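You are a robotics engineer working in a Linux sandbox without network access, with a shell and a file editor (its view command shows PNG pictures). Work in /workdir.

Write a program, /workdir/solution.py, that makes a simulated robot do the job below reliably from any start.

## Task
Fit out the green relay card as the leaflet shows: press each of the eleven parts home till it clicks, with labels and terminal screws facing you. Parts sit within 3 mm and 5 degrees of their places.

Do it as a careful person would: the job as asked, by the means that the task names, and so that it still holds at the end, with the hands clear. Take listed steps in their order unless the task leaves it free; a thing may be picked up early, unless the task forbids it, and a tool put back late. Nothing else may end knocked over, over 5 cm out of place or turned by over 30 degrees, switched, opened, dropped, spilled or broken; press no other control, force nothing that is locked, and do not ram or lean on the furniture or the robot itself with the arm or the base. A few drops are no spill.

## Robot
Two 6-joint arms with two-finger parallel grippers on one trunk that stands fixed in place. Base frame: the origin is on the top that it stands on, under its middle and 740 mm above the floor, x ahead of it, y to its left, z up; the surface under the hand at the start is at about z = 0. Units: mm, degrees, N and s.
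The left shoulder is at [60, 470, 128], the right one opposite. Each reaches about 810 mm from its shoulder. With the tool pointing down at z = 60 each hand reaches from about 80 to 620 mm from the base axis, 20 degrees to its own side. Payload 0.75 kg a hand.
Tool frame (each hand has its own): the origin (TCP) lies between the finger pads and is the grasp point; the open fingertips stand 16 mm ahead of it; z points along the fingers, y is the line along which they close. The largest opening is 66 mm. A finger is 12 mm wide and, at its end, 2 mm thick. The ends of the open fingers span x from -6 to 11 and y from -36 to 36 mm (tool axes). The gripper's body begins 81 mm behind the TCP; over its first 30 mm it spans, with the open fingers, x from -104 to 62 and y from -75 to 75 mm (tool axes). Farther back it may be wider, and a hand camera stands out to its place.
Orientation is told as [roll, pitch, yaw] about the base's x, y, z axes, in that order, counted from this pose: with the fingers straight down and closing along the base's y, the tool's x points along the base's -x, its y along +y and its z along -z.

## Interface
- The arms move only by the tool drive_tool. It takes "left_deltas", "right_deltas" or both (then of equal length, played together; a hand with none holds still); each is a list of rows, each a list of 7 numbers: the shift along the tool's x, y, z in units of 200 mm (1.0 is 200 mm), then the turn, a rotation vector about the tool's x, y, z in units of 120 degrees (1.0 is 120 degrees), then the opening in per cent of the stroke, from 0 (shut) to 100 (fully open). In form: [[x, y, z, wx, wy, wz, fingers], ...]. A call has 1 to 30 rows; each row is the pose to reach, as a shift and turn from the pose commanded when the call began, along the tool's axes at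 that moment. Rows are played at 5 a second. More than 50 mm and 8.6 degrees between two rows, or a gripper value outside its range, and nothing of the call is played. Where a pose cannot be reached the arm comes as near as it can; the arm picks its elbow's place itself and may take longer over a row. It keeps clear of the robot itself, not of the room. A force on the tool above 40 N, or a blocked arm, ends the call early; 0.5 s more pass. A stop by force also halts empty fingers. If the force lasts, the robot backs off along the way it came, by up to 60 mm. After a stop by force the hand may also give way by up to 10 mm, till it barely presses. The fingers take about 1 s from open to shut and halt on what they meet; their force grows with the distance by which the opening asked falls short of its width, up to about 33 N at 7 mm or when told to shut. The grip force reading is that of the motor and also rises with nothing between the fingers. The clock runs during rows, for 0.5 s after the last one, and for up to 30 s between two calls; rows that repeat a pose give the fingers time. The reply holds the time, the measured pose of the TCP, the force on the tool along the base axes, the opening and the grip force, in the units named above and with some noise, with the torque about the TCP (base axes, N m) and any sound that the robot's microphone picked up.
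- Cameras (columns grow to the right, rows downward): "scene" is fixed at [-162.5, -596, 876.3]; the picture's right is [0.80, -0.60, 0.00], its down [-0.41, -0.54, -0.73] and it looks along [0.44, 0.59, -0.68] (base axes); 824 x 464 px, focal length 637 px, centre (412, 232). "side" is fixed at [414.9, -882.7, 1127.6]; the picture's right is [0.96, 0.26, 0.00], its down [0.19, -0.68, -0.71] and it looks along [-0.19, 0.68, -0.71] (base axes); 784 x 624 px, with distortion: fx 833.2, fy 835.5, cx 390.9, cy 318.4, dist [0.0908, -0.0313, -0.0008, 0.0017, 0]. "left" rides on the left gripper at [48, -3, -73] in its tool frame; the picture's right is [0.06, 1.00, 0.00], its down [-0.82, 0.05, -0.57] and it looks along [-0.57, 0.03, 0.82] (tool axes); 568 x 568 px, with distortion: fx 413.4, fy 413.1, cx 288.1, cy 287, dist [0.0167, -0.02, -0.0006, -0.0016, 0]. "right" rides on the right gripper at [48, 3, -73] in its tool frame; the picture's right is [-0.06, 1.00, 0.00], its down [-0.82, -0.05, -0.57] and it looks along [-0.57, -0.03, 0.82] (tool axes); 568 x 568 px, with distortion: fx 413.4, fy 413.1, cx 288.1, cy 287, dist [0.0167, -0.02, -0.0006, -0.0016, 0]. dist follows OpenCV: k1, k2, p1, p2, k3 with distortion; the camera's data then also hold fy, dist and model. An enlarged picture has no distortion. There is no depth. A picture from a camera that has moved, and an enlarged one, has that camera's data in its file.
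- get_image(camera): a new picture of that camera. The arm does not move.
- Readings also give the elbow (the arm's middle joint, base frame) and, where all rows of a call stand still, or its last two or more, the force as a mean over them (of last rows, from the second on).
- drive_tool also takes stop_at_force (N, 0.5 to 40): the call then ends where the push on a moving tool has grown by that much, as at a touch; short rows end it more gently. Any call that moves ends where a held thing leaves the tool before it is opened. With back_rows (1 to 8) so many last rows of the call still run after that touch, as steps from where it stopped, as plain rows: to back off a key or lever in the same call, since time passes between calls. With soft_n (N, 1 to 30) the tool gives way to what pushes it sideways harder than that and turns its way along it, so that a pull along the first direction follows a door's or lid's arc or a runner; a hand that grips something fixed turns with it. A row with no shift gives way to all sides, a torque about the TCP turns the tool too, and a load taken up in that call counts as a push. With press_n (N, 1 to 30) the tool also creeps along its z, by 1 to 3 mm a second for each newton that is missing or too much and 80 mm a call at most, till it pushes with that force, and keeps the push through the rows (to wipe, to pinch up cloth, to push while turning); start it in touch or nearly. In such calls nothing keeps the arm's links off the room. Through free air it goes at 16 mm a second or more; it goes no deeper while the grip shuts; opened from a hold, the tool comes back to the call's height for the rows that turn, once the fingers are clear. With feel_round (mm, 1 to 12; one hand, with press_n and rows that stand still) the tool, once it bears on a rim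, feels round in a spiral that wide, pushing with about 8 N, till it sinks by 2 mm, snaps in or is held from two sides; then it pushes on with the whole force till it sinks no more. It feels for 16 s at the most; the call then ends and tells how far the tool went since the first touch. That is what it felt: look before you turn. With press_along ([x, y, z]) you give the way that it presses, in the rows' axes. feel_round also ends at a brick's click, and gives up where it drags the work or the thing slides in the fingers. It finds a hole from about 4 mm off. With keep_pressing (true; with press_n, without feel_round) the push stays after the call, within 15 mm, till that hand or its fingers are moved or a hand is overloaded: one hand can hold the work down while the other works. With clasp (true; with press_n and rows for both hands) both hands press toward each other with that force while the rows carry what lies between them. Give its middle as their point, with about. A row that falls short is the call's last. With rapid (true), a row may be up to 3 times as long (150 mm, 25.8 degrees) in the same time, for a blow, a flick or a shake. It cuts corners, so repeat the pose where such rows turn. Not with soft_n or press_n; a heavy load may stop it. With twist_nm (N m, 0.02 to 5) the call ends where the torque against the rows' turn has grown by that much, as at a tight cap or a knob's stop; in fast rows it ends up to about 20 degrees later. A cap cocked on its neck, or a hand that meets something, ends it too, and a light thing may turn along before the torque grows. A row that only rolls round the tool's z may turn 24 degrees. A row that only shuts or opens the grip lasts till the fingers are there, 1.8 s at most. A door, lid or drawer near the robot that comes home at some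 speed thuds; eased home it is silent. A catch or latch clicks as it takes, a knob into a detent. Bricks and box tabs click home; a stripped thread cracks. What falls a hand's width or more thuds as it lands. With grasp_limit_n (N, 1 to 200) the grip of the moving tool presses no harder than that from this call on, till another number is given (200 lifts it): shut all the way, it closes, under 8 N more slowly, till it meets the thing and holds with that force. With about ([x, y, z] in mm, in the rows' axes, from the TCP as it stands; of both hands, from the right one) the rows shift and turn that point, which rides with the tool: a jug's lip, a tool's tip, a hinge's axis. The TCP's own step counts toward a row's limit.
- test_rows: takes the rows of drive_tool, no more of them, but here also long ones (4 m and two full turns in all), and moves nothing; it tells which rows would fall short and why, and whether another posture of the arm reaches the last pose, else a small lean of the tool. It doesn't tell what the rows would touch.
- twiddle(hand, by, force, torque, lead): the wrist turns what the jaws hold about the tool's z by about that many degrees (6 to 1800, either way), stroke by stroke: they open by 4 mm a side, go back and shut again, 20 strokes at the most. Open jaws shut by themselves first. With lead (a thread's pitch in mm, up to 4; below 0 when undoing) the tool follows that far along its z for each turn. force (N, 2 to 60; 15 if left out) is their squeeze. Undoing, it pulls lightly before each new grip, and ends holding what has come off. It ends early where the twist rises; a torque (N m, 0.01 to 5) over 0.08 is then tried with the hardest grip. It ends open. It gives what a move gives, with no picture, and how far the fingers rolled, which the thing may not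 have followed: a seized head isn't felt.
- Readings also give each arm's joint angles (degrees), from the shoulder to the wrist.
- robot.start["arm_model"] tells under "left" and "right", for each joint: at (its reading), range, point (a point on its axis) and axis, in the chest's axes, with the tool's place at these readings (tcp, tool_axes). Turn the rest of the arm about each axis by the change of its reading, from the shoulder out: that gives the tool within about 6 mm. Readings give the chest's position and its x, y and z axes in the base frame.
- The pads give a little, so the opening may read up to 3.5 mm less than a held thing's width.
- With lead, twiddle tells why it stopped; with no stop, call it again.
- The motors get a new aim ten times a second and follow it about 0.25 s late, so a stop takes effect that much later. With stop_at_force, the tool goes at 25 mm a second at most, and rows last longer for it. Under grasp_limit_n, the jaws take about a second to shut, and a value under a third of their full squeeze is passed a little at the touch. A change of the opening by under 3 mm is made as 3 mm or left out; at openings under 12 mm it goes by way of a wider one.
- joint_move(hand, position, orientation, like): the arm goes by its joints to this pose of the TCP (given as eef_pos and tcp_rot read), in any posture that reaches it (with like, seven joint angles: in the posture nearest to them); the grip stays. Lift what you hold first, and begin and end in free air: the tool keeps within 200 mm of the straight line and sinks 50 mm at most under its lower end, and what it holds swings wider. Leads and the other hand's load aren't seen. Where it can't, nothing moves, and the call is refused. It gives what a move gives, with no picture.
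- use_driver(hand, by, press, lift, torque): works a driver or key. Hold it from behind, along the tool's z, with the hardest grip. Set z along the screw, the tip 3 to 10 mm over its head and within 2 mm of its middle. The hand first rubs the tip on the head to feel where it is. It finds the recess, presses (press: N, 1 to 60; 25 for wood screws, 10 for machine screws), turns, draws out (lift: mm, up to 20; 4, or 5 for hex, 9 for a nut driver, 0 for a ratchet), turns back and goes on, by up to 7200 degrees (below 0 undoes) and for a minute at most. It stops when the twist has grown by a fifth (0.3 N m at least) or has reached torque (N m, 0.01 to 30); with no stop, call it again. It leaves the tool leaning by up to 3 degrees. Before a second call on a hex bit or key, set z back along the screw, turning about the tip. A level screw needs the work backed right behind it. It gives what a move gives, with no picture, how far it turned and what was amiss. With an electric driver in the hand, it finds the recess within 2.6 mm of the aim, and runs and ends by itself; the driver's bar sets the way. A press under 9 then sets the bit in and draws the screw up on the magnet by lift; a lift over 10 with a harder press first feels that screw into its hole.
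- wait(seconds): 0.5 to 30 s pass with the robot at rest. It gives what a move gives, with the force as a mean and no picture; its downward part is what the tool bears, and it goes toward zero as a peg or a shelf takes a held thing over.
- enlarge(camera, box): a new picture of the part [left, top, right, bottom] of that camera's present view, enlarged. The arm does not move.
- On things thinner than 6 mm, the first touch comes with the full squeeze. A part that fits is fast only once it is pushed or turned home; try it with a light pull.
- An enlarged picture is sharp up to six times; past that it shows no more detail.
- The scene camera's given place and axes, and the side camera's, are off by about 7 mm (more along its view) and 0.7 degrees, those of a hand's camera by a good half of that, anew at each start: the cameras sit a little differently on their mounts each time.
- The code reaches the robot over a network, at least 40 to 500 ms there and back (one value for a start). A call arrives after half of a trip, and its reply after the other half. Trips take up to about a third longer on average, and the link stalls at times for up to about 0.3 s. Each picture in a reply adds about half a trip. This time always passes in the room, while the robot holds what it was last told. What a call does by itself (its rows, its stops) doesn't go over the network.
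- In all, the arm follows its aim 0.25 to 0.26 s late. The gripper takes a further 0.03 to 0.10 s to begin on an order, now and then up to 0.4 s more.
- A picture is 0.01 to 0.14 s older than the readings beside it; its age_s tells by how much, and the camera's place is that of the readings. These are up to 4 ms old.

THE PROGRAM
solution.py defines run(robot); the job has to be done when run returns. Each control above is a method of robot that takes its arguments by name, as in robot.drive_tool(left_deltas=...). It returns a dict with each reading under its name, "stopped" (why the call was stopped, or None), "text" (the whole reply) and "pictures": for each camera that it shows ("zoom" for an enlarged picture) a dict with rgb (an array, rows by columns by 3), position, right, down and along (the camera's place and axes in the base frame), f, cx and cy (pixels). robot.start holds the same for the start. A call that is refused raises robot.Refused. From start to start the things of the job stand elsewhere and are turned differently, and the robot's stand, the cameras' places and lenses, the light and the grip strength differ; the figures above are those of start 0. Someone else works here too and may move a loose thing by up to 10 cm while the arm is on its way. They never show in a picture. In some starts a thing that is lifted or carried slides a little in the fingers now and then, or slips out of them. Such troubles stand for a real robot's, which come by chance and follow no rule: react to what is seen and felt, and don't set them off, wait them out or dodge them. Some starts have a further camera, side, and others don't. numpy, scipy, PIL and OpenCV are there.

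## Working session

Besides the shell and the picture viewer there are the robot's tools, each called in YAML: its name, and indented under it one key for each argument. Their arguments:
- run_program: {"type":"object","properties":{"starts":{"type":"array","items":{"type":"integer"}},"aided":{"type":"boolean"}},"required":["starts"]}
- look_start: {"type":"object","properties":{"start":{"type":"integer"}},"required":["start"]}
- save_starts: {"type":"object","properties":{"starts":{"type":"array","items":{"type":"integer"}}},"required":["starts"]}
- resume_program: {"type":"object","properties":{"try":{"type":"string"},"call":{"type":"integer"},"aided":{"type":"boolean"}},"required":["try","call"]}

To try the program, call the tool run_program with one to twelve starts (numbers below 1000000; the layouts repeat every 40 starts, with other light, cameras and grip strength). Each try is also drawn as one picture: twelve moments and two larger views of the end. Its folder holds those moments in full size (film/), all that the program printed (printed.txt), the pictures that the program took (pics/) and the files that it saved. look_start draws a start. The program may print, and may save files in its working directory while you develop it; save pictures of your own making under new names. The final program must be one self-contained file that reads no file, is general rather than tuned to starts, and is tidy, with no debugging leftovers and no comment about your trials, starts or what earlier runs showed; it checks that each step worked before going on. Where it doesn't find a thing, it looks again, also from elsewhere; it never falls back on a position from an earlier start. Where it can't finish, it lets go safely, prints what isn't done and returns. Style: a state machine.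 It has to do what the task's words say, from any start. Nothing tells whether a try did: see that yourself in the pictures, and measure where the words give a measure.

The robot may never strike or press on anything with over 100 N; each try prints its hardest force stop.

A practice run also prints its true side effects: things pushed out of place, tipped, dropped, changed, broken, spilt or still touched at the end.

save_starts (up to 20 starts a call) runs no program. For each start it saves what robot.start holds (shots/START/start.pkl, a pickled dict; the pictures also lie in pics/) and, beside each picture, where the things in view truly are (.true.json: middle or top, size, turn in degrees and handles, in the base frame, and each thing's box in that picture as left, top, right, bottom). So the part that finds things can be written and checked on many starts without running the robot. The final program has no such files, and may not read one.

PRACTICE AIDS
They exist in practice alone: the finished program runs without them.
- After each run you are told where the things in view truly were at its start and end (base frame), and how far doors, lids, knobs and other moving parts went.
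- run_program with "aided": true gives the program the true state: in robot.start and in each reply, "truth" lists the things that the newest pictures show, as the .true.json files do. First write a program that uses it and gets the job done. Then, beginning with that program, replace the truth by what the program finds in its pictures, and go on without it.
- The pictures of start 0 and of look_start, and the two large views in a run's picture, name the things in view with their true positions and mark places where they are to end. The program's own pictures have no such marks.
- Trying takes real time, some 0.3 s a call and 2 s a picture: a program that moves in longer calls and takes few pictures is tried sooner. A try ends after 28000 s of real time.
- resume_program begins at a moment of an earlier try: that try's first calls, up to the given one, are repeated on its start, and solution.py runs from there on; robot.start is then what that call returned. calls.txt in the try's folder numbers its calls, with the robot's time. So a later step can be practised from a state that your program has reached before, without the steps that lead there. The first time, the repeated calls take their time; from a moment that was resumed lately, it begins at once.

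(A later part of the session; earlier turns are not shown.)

```bash
cd /workdir; grep -h leaflet runs/041*/log.txt | cut -c1-150; grep -n -i "force" runs/041_start271/calls.txt | head -5; grep -n -B8 -A4 "stopped=.*forc" runs/041_start271/log.txt | cut -c1-190 | head -40; ls runs/041_start271/film; cat src/s80_handle.py
```

```text
 119 #78 leaflet 0.64 [456.0 64.0 0.0 | 0.0 0.0 -1.0]
 119 #78 leaflet 0.48 [444.0 -572.0 0.0 | 0.0 0.0 -1.0]
 121 #78 leaflet 0.61 [440.0 68.0 0.0 | 0.0 0.0 -1.0]
 121 #78 leaflet 0.52 [436.0 -568.0 0.0 | 0.0 0.0 -1.0]
 124 #75 leaflet 0.75 [448.0 100.0 0.0 | 0.0 0.0 3.0]
 124 #75 leaflet 0.56 [452.0 -568.0 0.0 | 0.0 0.0 1.0]
 103 #70 leaflet 0.59 [492.0 84.0 0.0 | 0.0 0.0 2.0]
 103 #70 leaflet 0.49 [492.0 -576.0 0.0 | 0.0 0.0 -1.0]
 110 #70 leaflet 0.69 [440.0 172.0 0.0 | 0.0 0.0 -1.0]
 111 #70 leaflet 0.49 [456.0 -560.0 0.0 | 0.0 0.0 2.0]
 108 #78 leaflet 0.64 [484.0 88.0 0.0 | 0.0 0.0 1.0]
 108 #78 leaflet 0.51 [504.0 -568.0 0.0 | 0.0 0.0 1.0]
416- 862 #423    line up [-1.12 -0.38 -0.19] force=[1.80 -1.60 -0.20]
417- 863 #424    line up [-0.82 -0.52 0.33] force=[1.10 -1.60 0.00]
418- 865 #425 enter [-0.0 -0.1 3.8 | -0.1 -0.2 0.1] force=[0.60 -0.20 1.30]
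419- 868 #426 rocked [-0.1 -0.7 1.8 | 0.0 0.3 -0.2] force=[-3.0 7.0 10.2] gap=19.40
420- 868 #426 == PRESS green terminal block
421- 870 #427    press 14.00 [-0.38 -0.00 -0.05] force=[-3.6 7.4 26.2] gap=19.00 stopped=None
422- 871 #428    press 17.60 [-0.39 -0.10 -0.00] force=[-10.2 16.2 29.2] gap=19.40 stopped=None
423- 872 #429 STOP []
424: 874 #431    press 21.20 [0.02 -0.02 0.01] force=[1.50 -2.8 -1.50] gap=19.00 stopped=stopped in row 2 (left hand): the force on the tool passed its limit at 40 N (the readings are from a
425- 874 #431 pressed False [0.1 -0.6 1.7 | 0.4 -0.1 0.3]
426- 874 #431 == RELEASE green terminal block
427- 877 #434 == VERIFY green terminal block
428- 879 #436 register q=0.92 support=369.80 tool=[-0.0 0.1 -0.0 | -0.0 0.0 -0.0]
00_0s.png
01_23s.png
02_56s.png
03_77s.png
04_131s.png
05_186s.png
06_232s.png
07_331s.png
08_413s.png
09_520s.png
10_710s.png
11_754s.png
from s75_plan import *


# ---------------------------------------------------------------- handling a part

MOST_PUSH = 28.0


def heights(frame, points):
    return apply(frame, points[:, :3])[:, 2]


def surroundings(shape, frame, border):
    return apply(frame, shape.middle) + (shape.radius + border) * spread_directions(20)


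def pick(bench, part, move):
    """Takes a part off the table.  Gives it as a thing in the tool's frame."""
    arm, kind = move.arm, part.kind
    fingers = finger_balls(move.opening)
    goal = part.frame @ move.grasp
    up = way_out(goal)
    depth = (heights(part.frame, kind.shape.corners).max() - heights(goal, fingers).min()) / up[2]
    arm.opening, arm.heard = move.opening, ''
    bench.go(arm, shift(up * (depth + 22)) @ goal)
    shot = bench.look(arm, surroundings(kind.shape, part.frame, 14))
    view = among(shot, bench.known(part), part.middle, kind.shape.radius + 10)
    rating, frame = rated([view], kind, part.frame, belief((4, 4, 2), (DEG, DEG, 3 * DEG)))
    DEV('pregrasp', rating, difference(frame, part.frame))
    SNAP(f'pregrasp {rating:.2f}', view, kind.shape, frame)
    if rating < 0.42 or kind.gap(frame, part.frame)[1] > 12 * DEG or abs(frame[2, 3] - part.frame[2, 3]) > 7:
        raise Trouble('it no longer lies as it did')

    goal = frame @ move.grasp
    if not arm.may_go(goal):
        raise Trouble('the hand may not go where it would take it')
    play = (move.opening - move.hold.width) / 2
    arm.line_up(shift(up * (depth + 2)) @ goal, min(play / 2.5, kind.shape.radius / 12))
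    above_table = heights(part.frame @ move.grasp, fingers).min()
    further = above_table + 1.2 if above_table < 1.5 else 0
    arm.move(shift(-up * further) @ goal)
    DEV('down', arm.miss(), further=further, force=arm.force)
    if -arm.miss()[2] > 3 + further:
        raise Trouble('the fingers did not get down beside it')
    held = inv(arm.tool) @ frame
    arm.grip(0)
    DEV('shut', arm.gap, arm.squeeze, arm.miss(), width=move.hold.width)
    arm.move(shift(up * (depth + 8)) @ arm.tool, stride=9)
    DEV('lifted', arm.gap, arm.squeeze)
    if not holding(arm, move.hold):
        raise Trouble('the fingers did not get hold of it')
    return Thing(kind.shape, centred(held, move.hold))


def holding(arm, hold):
    return max(hold.width - 5, 1) < arm.gap < hold.width + 3


def centred(held, hold):
    """A part's pose in the tool's frame once the fingers have squared it up."""
    normal = held[:3, hold.axis] * np.sign(held[1, hold.axis])
    middle = apply(held, hold.middle)
    return pose(rot(np.cross(normal, EY)), middle * (1, 0, 1)) @ shift(-middle) @ held


def held_pose(shot, kind, hold, before):
    """A rating and the pose, in the tool's frame, for the part that a shot shows between the fingers."""
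    view = View(shot.camera, shot.pictures, [(finger_shape(hold.width + 1.6), shot.tool, 0.1)])
    sight = np.r_[unit(apply(shot.tool @ before, kind.shape.middle) - shot.camera[:3, 3]), 0, 0, 0]

    def reading(angle, slide, freedom):
        start = shot.tool @ pose(rot(EY * angle * DEG), TIP + slide) @ shift(-TIP) @ before
        at_tips = carry(start[:3, 3], apply(shot.tool, TIP), np.eye(3))
        prior = belief((1.5, 0.4, 1.5), np.array([1, freedom, 1]) * DEG, shot.tool[:3, :3]) + 2 * np.outer(sight, sight)
        rating, frame = rated([view], kind, start, at_tips.T @ prior @ at_tips, 2.8)
        slip = np.array(kind.gap(inv(shot.tool) @ frame, before))
        return rating - min(slip @ (0.012, 0.004 / DEG), 0.16), rating, inv(shot.tool) @ frame

    ways = [reading(0, 0, 1.5)] + [reading(angle, 0, 8) for angle in (0, -6, 6)]
    if max(way[0] for way in ways) < 0.72:
        ways += [reading(angle, 4 * slide, 8) for angle in (0, -15, 15, -30, 30) for slide in (0, EX, -EX, EZ, -EZ)]
    DEV('   ways', len(ways), first=ways[0][1])
    return max(ways, key=lambda way: way[0])[1:]


def check_load(bench, move, kind, load):
    """Looks how the part sits in the fingers, and where the card is."""
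    arm = move.arm
    if not holding(arm, move.hold):
        raise Trouble('it has slipped out of the fingers')
    shot = bench.look(arm, surroundings(load.shape, arm.tool @ load.frame, 45 if move.seats else 10))
    if move.seats and not bench.register(shot, load):
        raise Trouble('the card does not show as it should')
    rating, frame = held_pose(shot, kind, move.hold, load.frame)
    DEV('in hand', rating, slip=difference(frame, load.frame), gap=arm.gap)
    SNAP(f'held {rating:.2f}', View(shot.camera, shot.pictures), kind.shape, shot.tool @ frame)
    if rating < 0.38:
        raise Trouble('it has turned in the fingers')
    load.frame = frame


def let_go(arm, opening):
    """Opens the fingers and draws them off the part."""
    arm.drive([arm.tool], 1)
    arm.grip(opening)
    arm.move(shift(way_out(arm.tool) * 35) @ arm.tool, stride=7)


def set_down(part, move, load):
    """Lays the held part on the table."""
    arm = move.arm
    goal = move.target @ inv(load.frame)
    goal[2, 3] += max(-clearance(goal, finger_balls(move.opening), [])[0], 0)
    arm.move(shift(0, 0, 6) @ goal, shift(0, 0, -1) @ goal, stride=3)
    DEV('set down', arm.miss(), force=arm.force)
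    part.frame = arm.tool @ load.frame
    part.frame[2, 3] -= heights(part.frame, part.shape.corners).min()
    let_go(arm, move.hold.width + 14)


def seat_error(kind, frame, seat):
    """How a pose differs from the seated one, along the card's axes."""
    errors = [difference(inv(seat) @ frame @ twin, np.eye(4)) for twin in kind.twins]
    return min(errors, key=lambda error: norm(error[3:]))


def is_in(kind, error):
    """Whether a part with this error is past the mouth of its socket."""
    return error[2] < kind.travel - kind.mouth and norm(error[:2]) < 3 and norm(error[3:]) < 15 * DEG


def has_clicked(arm):
    return arm.heard.rfind('snap') > arm.heard.rfind('pop')


def align(bench, move, kind, load, aside):
    """Brings the held part upright and just over its socket."""
    arm = move.arm
    for _ in range(3):
        check_load(bench, move, kind, load)
        goal = shift(aside) @ move.target @ inv(load.frame)
        if (slack(arm, arm.linkage.solve(goal)) < -4 * DEG
                or clearance(goal, hand_balls(move.hold.width), bench.fixed_blocks())[0] < -2):
            break
        if apart(goal, arm.tool)[1] < 5 * DEG:
            hover = bench.card[:3, :3] @ kind.lead + (kind.travel + 3) * EZ
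            return arm.line_up(shift(hover) @ goal, 0.9, load.frame[:3, 3])
        arm.move(shift(bench.card[:3, :3] @ kind.stage + (kind.travel + 10) * EZ) @ goal, rest=1)
    raise Trouble('it has slid too far in the fingers')


def enter(move, kind, load):
    """Lowers the part into its socket.  If it catches on the bevel, pushes it gently to all sides in turn."""
    arm, foot = move.arm, load.frame[:3, 3]
    over = shift(move.target[:3, :3] @ kind.lead * -0.85 - EZ) @ arm.goal
    arm.move(over, shift(0, 0, -3.2 - kind.mouth) @ over, stride=2)
    DEV('enter', seat_error(kind, arm.tool @ load.frame, move.target), force=arm.force)
    angles = np.arange(13.0)
    sideways = min(3.0, kind.force / 6) * np.minimum(np.minimum(angles + 1, angles[::-1]) / 2, 1)
    for _ in range(2):
        arm.push(np.c_[sideways * np.cos(angles), sideways * np.sin(angles), np.full(len(angles), -3.0)], foot)
        error = seat_error(kind, arm.tool @ load.frame, move.target)
        DEV('rocked', error, force=arm.force, gap=arm.gap)
        if has_clicked(arm) or is_in(kind, error):
            return True
        if error[2] > kind.travel - kind.mouth / 3:
            break
    return False


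def bear_down(arm, point, force):
    """Presses down at a point on the tool, harder whenever it sinks no more, till it clicks or slides aside."""
    level, last, most = force - 4, 0, min(force + 8, MOST_PUSH)
    for _ in range(16):
        if has_clicked(arm) or norm(arm.force) > 35 or norm(arm.miss(point)[:2]) > 3.5:
            return
        height = apply(arm.tool, point)[2]
        rising = [(0, 0, -value) for value in np.linspace(last, level, 2 + int(level - last) // 5)[1:]]
        wiggle = [(0.8 * np.cos(angle), 0.8 * np.sin(angle), -level) for angle in np.arange(4) * np.pi / 2]
        stopped = arm.push(rising + (wiggle + rising[-1:]) * int(level < 17), point)
        DEV('   press', float(level), np.r_[-arm.miss(point)[:2], apply(arm.tool, point)[2] - height], force=arm.force, gap=arm.gap, stopped=stopped)
        stuck = apply(arm.tool, point)[2] > height - 0.6
        if stopped or stuck and level == most:
            return
        last, level = level, min(level + stuck * force / 5, most)


def back_out(move, kind, load):
    """Draws the held part straight up out of its socket."""
    arm = move.arm
    height = seat_error(kind, arm.tool @ load.frame, move.target)[2]
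    arm.move(shift(0, 0, kind.travel + 10 - height) @ arm.tool, stride=4)


def press_by_fingertips(bench, part):
    """Presses a part that stands in its socket home with the shut fingers.  Gives the arm that did."""
    crown = apply(part.frame, part.kind.crown)
    tools = np.array([pose(bench.card[:3, :3] @ tool_axes(yaw * DEG), crown) @ shift(-TIP)
                      for yaw in range(0, 360, 30)])
    crosswise = np.abs(tools[:, :3, 0] @ bench.card[:3, 1])
    costs = [body_crowding(tools, strain(arm, tools, 0), bench.fixed_blocks(part)) + crosswise
             + norm(crown - arm.linkage.shoulder) / 200 for arm in bench.arms]
    side, index = np.unravel_index(np.argmin(costs), np.shape(costs))
    arm, goal = bench.arms[side], tools[index]
    arm.opening, arm.heard = 0, ''
    bench.go(arm, shift(0, 0, 20) @ goal)
    bench.register(bench.look(arm))
    arm.line_up(shift(0, 0, 4) @ goal, 1.2)
    arm.move(shift(0, 0, -2) @ goal, stride=2)
    bear_down(arm, TIP, part.kind.force + 3)
    arm.drive([arm.tool], 1)
    arm.move(shift(0, 0, 25) @ arm.tool)
    arm.grip(FULL_GAP)
    return arm


def measure_seat(bench, arm, part, seat):
    """Looks how a part sits on its socket.  Gives its error, or None if it does not show there."""
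    shot = bench.look(arm, surroundings(part.shape, seat, 35))
    bench.register(shot)
    view = among(shot, bench.known(part), part.middle, part.shape.radius + 10)
    rating, frame = max((rated([view], part.kind, start, belief((0.7, 0.7, 4), 2 * DEG))
                         for start in (seat, part.frame, shift(0, 0, 3) @ seat)), key=lambda way: way[0])
    DEV('seat', rating, seat_error(part.kind, frame, seat))
    SNAP(f'seat {rating:.2f}', view, part.shape, frame)
    if rating < 0.5:
        return None
    part.frame = frame
    return seat_error(part.kind, frame, seat)
```

View /workdir/runs/041_start271/film.png

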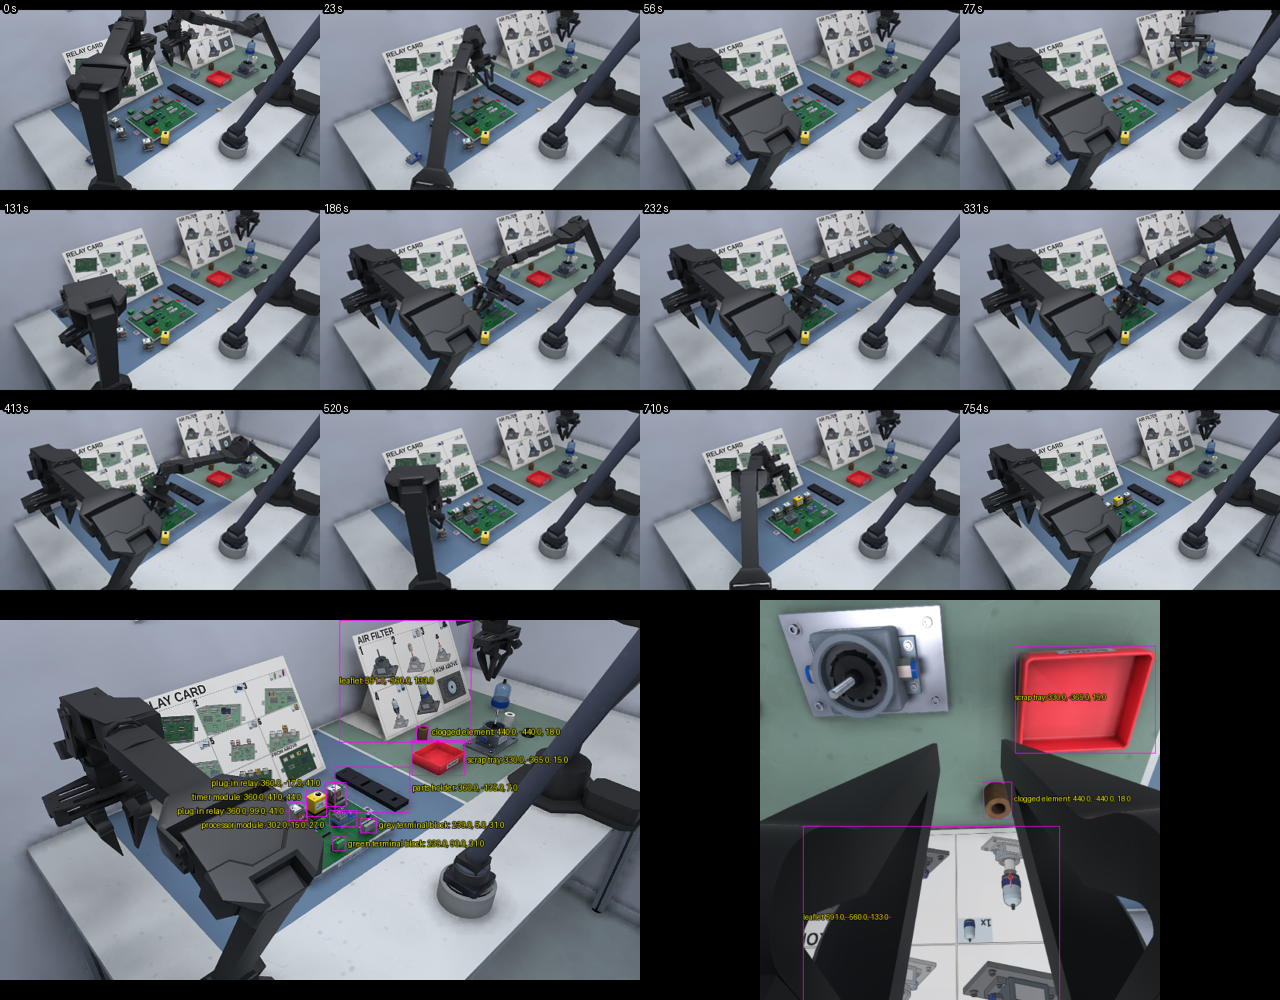

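```bash
cd /workdir; grep -n -E "VERIFY|seat |pressed" runs/041_start271/log.txt | cut -c1-120 | head -60; sed -n 428,450p runs/041_start271/log.txt | cut -c1-160; cat dev/xs.py; grep -l -w pop runs/04*/calls.txt runs/03[4-9]*/calls.txt; tail -3 runs/041_start271/calls.txt | cut -c1-200
```

```text
41: 242 #91 pressed True [0.1 0.6 -0.3 | 0.2 -0.3 0.0]
43: 246 #94 == VERIFY processor module
45: 249 #96 seat 0.86 [0.0 0.1 -0.0 | 0.1 0.2 -0.1]
46: 249 #96    snap 4 seat 0.86
86: 335 #134 pressed False [2.4 -0.1 1.4 | -0.4 -0.5 0.7]
124: 409 #163 pressed True [1.8 -0.3 0.8 | -0.1 -0.6 0.0]
126: 414 #166 == VERIFY red fuse
128: 417 #168 seat 0.47 [1.1 0.0 1.9 | 0.0 3.1 -0.3]
129: 417 #168    snap 12 seat 0.47
178: 505 #215 pressed True [1.3 -0.2 -1.5 | -0.5 -0.4 -0.1]
180: 509 #218 == VERIFY beige fuse
182: 511 #220 seat 0.76 [0.1 -0.0 0.2 | 0.1 2.1 0.2]
183: 511 #220    snap 19 seat 0.76
219: 588 #253 pressed True [-0.5 -0.2 -0.3 | 0.1 0.4 0.0]
221: 591 #256 == VERIFY fuse cover
223: 595 #258 seat 0.94 [0.1 0.0 -0.4 | 0.1 -0.1 -0.1]
224: 595 #258    snap 24 seat 0.94
252: 642 #282 pressed True [0.6 0.2 -1.3 | 0.1 -0.2 -0.1]
254: 646 #285 == VERIFY relay
256: 649 #287 seat 0.77 [0.2 -0.3 -0.0 | -0.3 -0.0 0.0]
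257: 649 #287    snap 28 seat 0.77
287: 693 #311 pressed True [0.2 0.1 -0.2 | 0.2 -0.4 -0.0]
289: 697 #314 == VERIFY relay
291: 699 #316 seat 0.78 [0.1 -0.3 0.1 | -0.3 0.1 -0.3]
292: 699 #316    snap 32 seat 0.78
323: 739 #341 pressed True [-0.2 0.1 -0.4 | 0.0 -0.2 0.0]
325: 743 #344 == VERIFY relay
327: 746 #346 seat 0.85 [-0.7 1.4 -0.3 | 1.6 0.4 -0.2]
328: 746 #346    snap 36 seat 0.85
356: 780 #368 pressed True [0.2 0.5 -0.6 | 0.1 -0.2 -0.0]
358: 783 #371 == VERIFY timer module
360: 785 #373 seat 0.91 [0.2 0.1 -0.5 | -0.4 -0.3 0.1]
361: 785 #373    snap 40 seat 0.91
388: 823 #396 pressed True [-0.5 -0.2 -0.8 | 0.2 0.1 0.1]
390: 826 #399 == VERIFY grey terminal block
392: 828 #401 seat 0.97 [0.0 -0.1 -0.2 | -0.1 0.2 -0.2]
393: 828 #401    snap 44 seat 0.97
425: 874 #431 pressed False [0.1 -0.6 1.7 | 0.4 -0.1 0.3]
427: 877 #434 == VERIFY green terminal block
429: 879 #436 seat 0.84 [-0.3 0.0 1.1 | 0.2 0.1 -0.2]
430: 879 #436    snap 48 seat 0.84
441: 900 #451 == VERIFY green terminal block
443: 902 #453 seat 0.76 [0.2 -0.1 -0.4 | -0.3 -0.1 -0.2]
444: 902 #453    snap 50 seat 0.76
472: 937 #475 pressed True [-0.1 -0.3 -1.4 | 0.3 -0.2 -0.1]
474: 940 #478 == VERIFY orange terminal block
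476: 942 #480 seat 0.84 [-0.1 0.1 0.4 | 0.2 0.3 0.6]
477: 942 #480    snap 54 seat 0.84
 879 #436 register q=0.92 support=369.80 tool=[-0.0 0.1 -0.0 | -0.0 0.0 -0.0]
 879 #436 seat 0.84 [-0.3 0.0 1.1 | 0.2 0.1 -0.2]
 879 #436    snap 48 seat 0.84
 879 #436 == INSPECT green terminal block
 883 #440 register q=0.85 support=491.53 tool=[0.5 -0.1 -0.4 | 0.1 0.2 0.0]
 884 #440 inspect green terminal block [0.78 0.56 0.52 0.49] [240.2 88.1 19.0 | -0.3 0.0 -91.2] moved=[1.40 0.01]
 884 #440    snap 49 inspect 0.78
 884 #440 == PRESS_AGAIN green terminal block
 891 #444 register q=0.80 support=456.99 tool=[-0.2 0.2 -0.3 | -0.1 0.1 0.0]
 893 #445    line up [-0.79 0.09 -0.51] force=[-0.40 0.20 1.80]
 896 #447    press 17.00 [-0.18 -0.22 -0.25] force=[0.70 -2.5 13.1] gap=0.00 stopped=None
 897 #448   SOUND heard: snap
 897 #448    press 21.20 [0.71 -0.78 -1.00] force=[-0.40 1.30 23.4] gap=0.00 stopped=None
 900 #451 == VERIFY green terminal block
 901 #453 register q=0.90 support=577.74 tool=[0.3 -0.3 -0.3 | 0.1 0.3 -0.0]
 902 #453 seat 0.76 [0.2 -0.1 -0.4 | -0.3 -0.1 -0.2]
 902 #453    snap 50 seat 0.76
 902 #453 == CHOOSE green terminal block
 902 #453 == SEARCH orange terminal block
 902 #453 == INSPECT orange terminal block
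 907 #457 register q=0.87 support=341.58 tool=[-0.5 -1.3 -1.7 | -0.2 0.1 -0.0]
 908 #457 inspect orange terminal block [0.82 0.64 0.63 0.60] [413.4 7.1 -1.0 | 0.3 0.0 -82.2] moved=[1.40 0.00]
 908 #457    snap 51 inspect 0.82
import sys,glob,cv2
sys.path.insert(0,'/workdir/dev'); import ba
ims=[]
for a in sys.argv[1:]:
    run,*sel=a.split(':'); d=glob.glob(f'/workdir/runs/{run}*' if '_' not in run else f'/workdir/runs/{run.replace("_","_start")}')[0]
    for f in sorted(glob.glob(d+'/x*.jpg')):
        n=int(f.split('/x')[-1][:3]); tag=f.split('_')[-1][:-4]
        if not sel or any(s==tag or s[0].isdigit() and int(s.split('-')[0])<=n<=int(s.split('-')[-1]) for s in sel[0].split(',')): ims.append(cv2.imread(f))
ba.sheet(ims,min(len(ims),5 if len(ims)<16 else 7),sc=1 if len(ims)<16 else .72)
480 746.7 s enlarge
481 753.6 s drive_tool
482 754.4 s joint_move
```

```bash
cd /workdir/dev; python xs.py 041_271:12,19,24 040_238:seat
```

```text
(no output)
```

View /workdir/v/a.png

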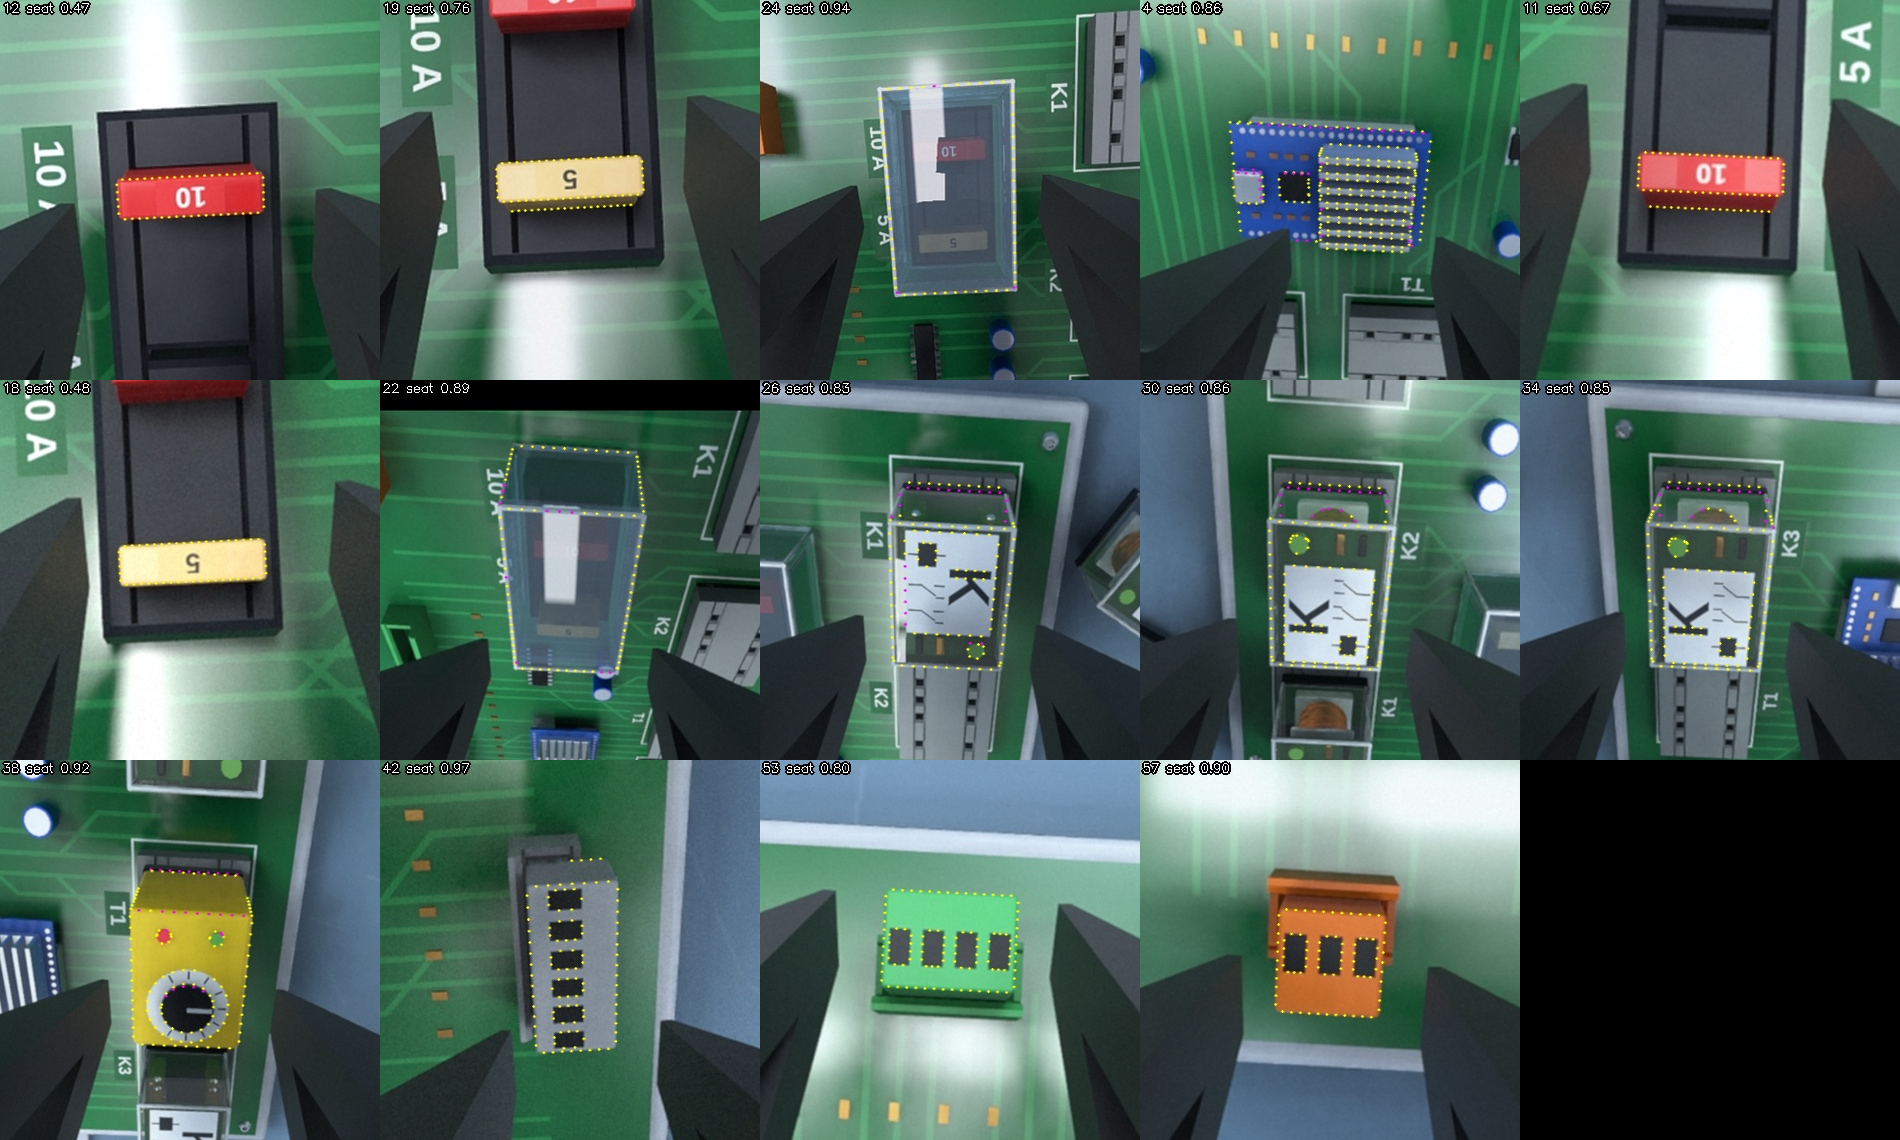

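```bash
cd /workdir; sed -n 1,203p src/s20_models.py
```

```text
from s10_shape import *


# ---------------------------------------------------------------- the card and its parts

ONTO_FRONT = turn(EX * np.pi / 2)
BOARD_TOP = 16.0
SOCKETS_X = (-87, -29, 29, 87)
PITCH = 5.08
HEADERS = {'orange': (-85, 3), 'green': (-20, 4), 'grey': (65, 6)}


def card_shape():
    top = BOARD_TOP
    solids = [box(0, 0, 240, 170, 14.4, top, 'board'), box(0, 0, 250, 180, 0, 14.4, 'frame', 2.3),
              box(-62, -3, 46, 26, top, 28, 'black', bevels=(0, 1.4)),
              box(55, -13.5, 44, 10.1, top, 24.05, 'white'), box(55, 7.5, 30, 10.1, top, 24.05, 'white'),
              box(-5, -14.5, 22, 6.8, top, 18.7, 'black', 0.3)]
    lines = []
    for side in (-1, 1):
        solids += [box(136 * side, 0, 22, 24, 0, 4, 'frame', 1.0),
                   box(137 * side, 0, 9, 9, 4, 7, 'frame', drawn=False)]
    for x in SOCKETS_X:
        solids.append(box(x, 55, 40.05, 32.05, 18.5, 26.05, 'socket'))
        lines += loop(rectangle(x, 54.95, 44.4, 36.45, top + 0.08), 0.7)
    for colour, (x, poles) in HEADERS.items():
        solids += [box(x, -61.5, 5 * poles + 5, 13.05, top, 27.05, colour),
                   box(x, -56.15, 5 * poles + 5, 2.35, 27.05, 33, colour)]
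    solids += [box(9 * i - 29.1, -37.45, 1.55, 3.2, top, 16.9, 'beige') for i in range(14)]
    solids += [cylinder(x, y, 4.1, top, 25, 'blue') for x, y in ((-12, 12), (2, 12))]
    return Shape(solids, lines)


def plug_base():
    """The black base and the pins that the relays and the timer share."""
    return [box(0, 0, 36, 28, 5.9, 11.7, 'black', 0.6)] + [
        box(x, y, 2, 2, 0, 5.9, 'beige', drawn=False) for x in (-12.5, -5.5, 1.5, 13) for y in (-9, 9)]


def relay_shape():
    top, foot = rectangle(0, 0, 34.75, 26.75, 41.7), rectangle(0, 0, 34.75, 26.75, 11.7)
    return Shape(plug_base() + [
        box(0, 0, 35.5, 27.5, 11.7, 41.9, 'glass', drawn=False),
        patch(rectangle(-4, 0, 24.15, 20.2, 0), 42, 'white'),
        patch(rectangle(-11, -5.3, 5.25, 4, 0), 42.03, 'black'),
        patch(rectangle(-7.05, 4.45, 1.9, 9.3, 0), 42.03, 'black'),
        patch(rectangle(0, 8.4, 33.3, 5.2, 0), 14.05, 'white').moved(ONTO_FRONT),
        box(0, 0, 32, 24, 36, 37, 'inner', drawn=False), cylinder(12.6, 7, 2.1, 40, 41.45, 'lamp'),
        cylinder(7.05, 0, 7.7, 16.45, 31, 'copper'), box(7, 0, 17, 17, 31, 32.5, 'grey', drawn=False),
        box(7, 0, 17, 17, 11.7, 16.45, 'grey', drawn=False),
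    ], loop(top, 0.9) + [(a, b, 0.9) for a, b in zip(top, foot)])


def timer_shape():
    return Shape(plug_base() + [
        box(0, 0, 35.5, 27.45, 11.7, 46, 'yellow', 1.2), cylinder(6, 0, 10.1, 46, 46.05, 'white', 24),
        cylinder(6, 0, 6.55, 46, 47.4, 'black', 16),
        cylinder(-12.05, 6, 1.65, 46, 46.85, 'lamp'), cylinder(-12.05, -6, 1.65, 46, 46.85, 'red')])


def processor_shape():
    return Shape([
        box(0, 0, 52, 32, 8, 9.6, 'blue'), box(-10, 0, 24, 24, 9.6, 12.5, 'steel'),
        box(10, 0, 7.9, 7.9, 9.6, 10.5, 'black'), box(22.25, 0, 7.5, 8.75, 9.6, 12.8, 'steel', 0.8),
        box(0, -10.5, 38, 4, 0, 8, 'black', drawn=False), box(0, 10.5, 24, 4, 0, 8, 'black', drawn=False),
    ] + [box(-10, 3.79 * k, 24, 1.4, 12.5, 22, 'steel') for k in range(-3, 4)])


def terminal_shape(colour):
    poles = HEADERS[colour][1]
    places = PITCH * (np.arange(poles) - (poles - 1) / 2)
    return Shape([box(0, 0, PITCH * poles, 15, 8.1, 24.15, colour, 0.4),
                  box(0, 4, PITCH * poles, 7, 0, 8.1, colour, bevels=(0.8, 0))]
                 + [patch(rectangle(x, 1.25, 3.3, 5.5, 0), 24.15, 'black') for x in places]
                 + [cylinder(x, 17.3, 1.95, 7.5, 7.55, 'steel').moved(ONTO_FRONT) for x in places])


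def fuse_shape(colour):
    blade = [(-2.75, 6.7), (-2.75, 1.05), (-1.7, 0), (1.7, 0), (2.75, 1.05), (2.75, 6.7)]
    return Shape([box(0, 0, 4.25, 18.45, 6.7, 17.6, colour, 0.4), box(0, 0, 5.2, 19, 17.6, 19.3, colour, 0.4)]
                 + [Solid([[(x, y + middle, z) for y, z in blade] for x in (-0.4, 0.4)], 'steel')
                    for middle in (-4.7, 4.7)])


def cover_shape():
    top, foot = rectangle(0, 0, 52.5, 32.3, 30.7), rectangle(0, 0, 52.5, 32.3, 0.5)
    return Shape([box(0, 0, 53.1, 32.9, 0, 31, 'glass', drawn=False)],
                 loop(top, 0.9) + loop(foot, 0.9) + [(a, b, 0.9) for a, b in zip(top, foot)])


CARD = card_shape()
HOLDER = Shape([box(0, 0, 48, 200, 0, 13, 'black')])
TRAY = Shape([box(0, 0, 104, 84, 0, 2.5, 'red', drawn=False)] + [box(x, 0, 3, 90, 1, 30, 'red') for x in (-53.5, 53.5)]
             + [box(0, y, 110, 3, 1, 30, 'red') for y in (-43.5, 43.5)])
LEAFLET_SLOPE = turn(-EY * 60 * DEG)
LEAFLET = Shape([box(153, 0, 306, 430, -70, 0, 'white')])
WALL = Shape([box(100, 0, 200, 2000, 0, 1500, 'white')])


@dataclass(eq=False)
class Thing:
    shape: Shape
    frame: np.ndarray

    @property
    def middle(self):
        return apply(self.frame, self.shape.middle)


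@dataclass(eq=False)
class Hold:
    """Two opposite faces of a box on a part, by which the fingers may take it."""
    axis: int
    middle: np.ndarray
    half: np.ndarray
    cost: float

    @property
    def width(self):
        return 2 * self.half[self.axis]


def holds(x, y, width, depth, low, high, /, **costs):
    return [Hold('xyz'.index(axis), np.array([x, y, (low + high) / 2]), np.array([width, depth, high - low]) / 2, cost)
            for axis, cost in costs.items()]


@dataclass(eq=False)
class Kind:
    """A kind of part and how it sits on the card."""
    name: str
    shape: Shape
    colour: str        # the colour by which it stands out, if any
    seats: list        # where its origin lies when it is home
    travel: float      # how far it goes from meeting its socket till it is home
    force: float       # about how hard it has to be pressed
    crown: tuple       # the point of its top that lies over its pins
    holds: list
    keyed: bool = True
    lead: tuple = (0, 0, 0)   # how far beside its socket it comes down, to keep off a wall
    stage: tuple = (0, 0, 0)  # how far beside its socket it shows well in the fingers
    mouth: float = 3.0        # how far it has sunk once it is surely in
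    covers: tuple = ()        # the kinds that it shuts in

    def __post_init__(self):
        self.hull = ConvexHull(self.shape.corners)
        self.twins = [np.eye(4)] if self.keyed else [np.eye(4), turn(EZ * np.pi)]

    def rests(self):
        """The directions, in its own frame, that may point down when it lies on something level."""
        normals, heights = self.hull.equations[:, :3], -(self.hull.equations @ np.r_[self.shape.middle, 1])
        feet = self.shape.middle + normals * heights[:, None]
        steady = (feet @ normals.T + self.hull.equations[:, 3]).max(1) < 0.15
        steady &= self.shape.opaque.any() | (normals[:, 2] < 0.9)
        rests = [-EZ]
        for normal in normals[steady][np.argsort(heights[steady])]:
            if all(normal @ twin[:3, :3] @ rest < np.cos(14 * DEG) for rest in rests for twin in self.twins):
                rests.append(normal)
        return rests

    def gap(self, first, second):
        """Distance and angle between two of its poses."""
        middle = shift(self.shape.middle)
        return min((apart(first @ twin @ middle, second @ middle) for twin in self.twins), key=lambda pair: pair[1])


def fuse_kind(colour, x):
    return Kind(colour + ' fuse', fuse_shape(colour), colour, [(x, -3, 21.3)], 6.7, 8, (0, 0, 19.3),
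                holds(0, 0, 4.6, 18.6, 6.7, 17, x=0.8, y=0) + holds(0, 0, 4.6, 14, 0, 19.3, z=3),
                keyed=False, stage=(0, -26, 0), mouth=0.3)


def terminal_kind(colour):
    x, poles = HEADERS[colour]
    return Kind(colour + ' terminal block', terminal_shape(colour), None if colour == 'grey' else colour,
                [(x, -65.5, 18.7)], 8.3, 18, (0, 4, 24.1),
                holds(0, 0, PITCH * poles, 15, 8.35, 24.1, x=0, y=0.2) + holds(0, 4, PITCH * poles, 7, 0, 24.1, z=1),
                lead=(0, -2.5, 0))


KINDS = [  # in the leaflet's order
    Kind('processor module', processor_shape(), 'blue', [(55, -3, 16)], 8, 18, (-2, 0, 22),
         holds(-10, 0, 24, 24.1, 9.6, 22, x=0.3, y=0) + holds(0, 0, 52, 32, 2, 16, y=3)),
    fuse_kind('red', -75),
    fuse_kind('beige', -49),
    Kind('fuse cover', cover_shape(), None, [(-62, -3, 16)], 12, 14, (0, 0, 31),
         holds(0, 0, 53.1, 33, 5, 31, x=1, y=0), keyed=False, mouth=5, covers=('red fuse', 'beige fuse')),
    Kind('relay', relay_shape(), None, [(SOCKETS_X[k], 55, 20) for k in (0, 1, 3)], 6, 24, (0, 0, 42),
         holds(0, 0, 35.5, 27.5, 12, 42, x=0.2, y=0)),
    Kind('timer module', timer_shape(), 'yellow', [(SOCKETS_X[2], 55, 20)], 6, 24, (-7, 0, 46),
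         holds(0, 0, 35.5, 27.5, 12, 46, x=0.2, y=0)),
    terminal_kind('grey'),
    terminal_kind('green'),
    terminal_kind('orange'),
]


@dataclass(eq=False)
class Part(Thing):
    """One of the eleven.  Its frame is None while it is not known where it is."""
    kind: Kind = None
    seat: tuple = None
    home: bool = False
```

```bash
cd /workdir; ls runs/003_start0/pics runs/004_start0/pics | grep png | head -40; ls v | head -40; grep -n -B6 -A6 "TROUBLE" runs/041_start264/log.txt | cut -c1-260; grep -n -B7 -A3 "TROUBLE" runs/041_start243/log.txt | cut -c1-180
```

```text
000_left.png
000_right.png
000_scene.png
000_side.png
001_zoom.png
002_zoom.png
003_zoom.png
004_zoom.png
005_zoom.png
006_zoom.png
007_zoom.png
009_left.png
000_left.png
000_right.png
000_scene.png
000_side.png
002_left.png
003_zoom.png
004_zoom.png
005_zoom.png
006_zoom.png
007_zoom.png
008_zoom.png
011_left.png
013_left.png
015_left.png
018_left.png
020_left.png
023_left.png
a.png
b.png
scene_0.png
scene_12.png
scene_18.png
scene_24.png
scene_30.png
scene_36.png
scene_6.png
76- 407 #148 register q=0.00 support=0.00 tool=[0.0 -0.0 0.0 | -0.0 0.0 0.0]
77- 408 #148 inspect red fuse [0.86 0.75 0.66 0.59] [114.9 -232.5 1.6 | -91.9 48.2 94.4] moved=[0.96 0.02]
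78- 408 #148    snap 9 inspect 0.86
79- 408 #148 == PICK red fuse
80- 408 #148 move left 3.79 True [-14.1 0.0 23.9 | 169.2 0.0 61.6] 32.60 [249.1 143.5 21.3 | -0.0 0.0 -90.7]
81- 417 #151 STOP ["left hand out of reach, approached as far as the arm can: row 25 (row 25: the arm would meet the robot's body; short by 14.0 mm and 0.0 degrees)"]
82: 418 #153 TROUBLE the hand was stopped on its way: out of reach
83- 418 #153 == RECOVER red fuse
84- 418 #153 == SEARCH red fuse
85- 418 #153 == INSPECT red fuse
86- 424 #157 register q=0.00 support=0.00 tool=[0.0 -0.0 0.0 | 0.0 0.0 0.0]
87- 425 #157 inspect red fuse [0.91 0.57 0.54 0.50] [114.6 -235.5 3.5 | -92.8 49.8 93.4] moved=[3.1 0.03]
88- 425 #157    snap 10 inspect 0.91
238- 683 #286 move left 0.26 True [-4.9 0.0 43.1 | 179.8 0.0 7.9] 41.50 [309.2 97.9 20.0 | -0.0 0.0 -90.7]
239- 689 #290 pregrasp 0.89 [1.1 -0.8 -1.1 | -1.0 -0.6 0.1]
240- 689 #290    snap 29 pregrasp 0.89
241- 691 #292    line up [0.60 0.20 0.22] force=[-0.70 0.30 1.30]
242- 693 #293 down [-0.26 -0.56 -0.11] further=0 force=[0.10 -1.30 2.0]
243- 694 #294 shut 0.00 17.80 [0.19 -0.69 1.59] width=27.50
244- 695 #295 lifted 0.00 18.10
245: 695 #295 TROUBLE the fingers did not get hold of it
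246- 695 #295 == RECOVER relay
247- 695 #295 == SEARCH relay
248- 695 #295 == INSPECT relay
249- 700 #299 register q=0.00 support=0.00 tool=[-0.0 -0.0 -0.0 | 0.0 -0.0 -0.0]
250- 701 #299 inspect relay [0.14 0.13 0.11 0.10] [223.9 330.0 10.7 | 1.0 127.4 126.3] moved=[33.5 1.63]
251- 702 #299    snap 30 inspect 0.14
252: 702 #299 TROUBLE it is not where it was thought to be
253- 702 #299 == RECOVER relay
254- 702 #299 == SEARCH relay
255- 707 #303 spotted relay 0.92 [129.9 308.7 -2.3 | -3.7 -0.6 157.1]
```

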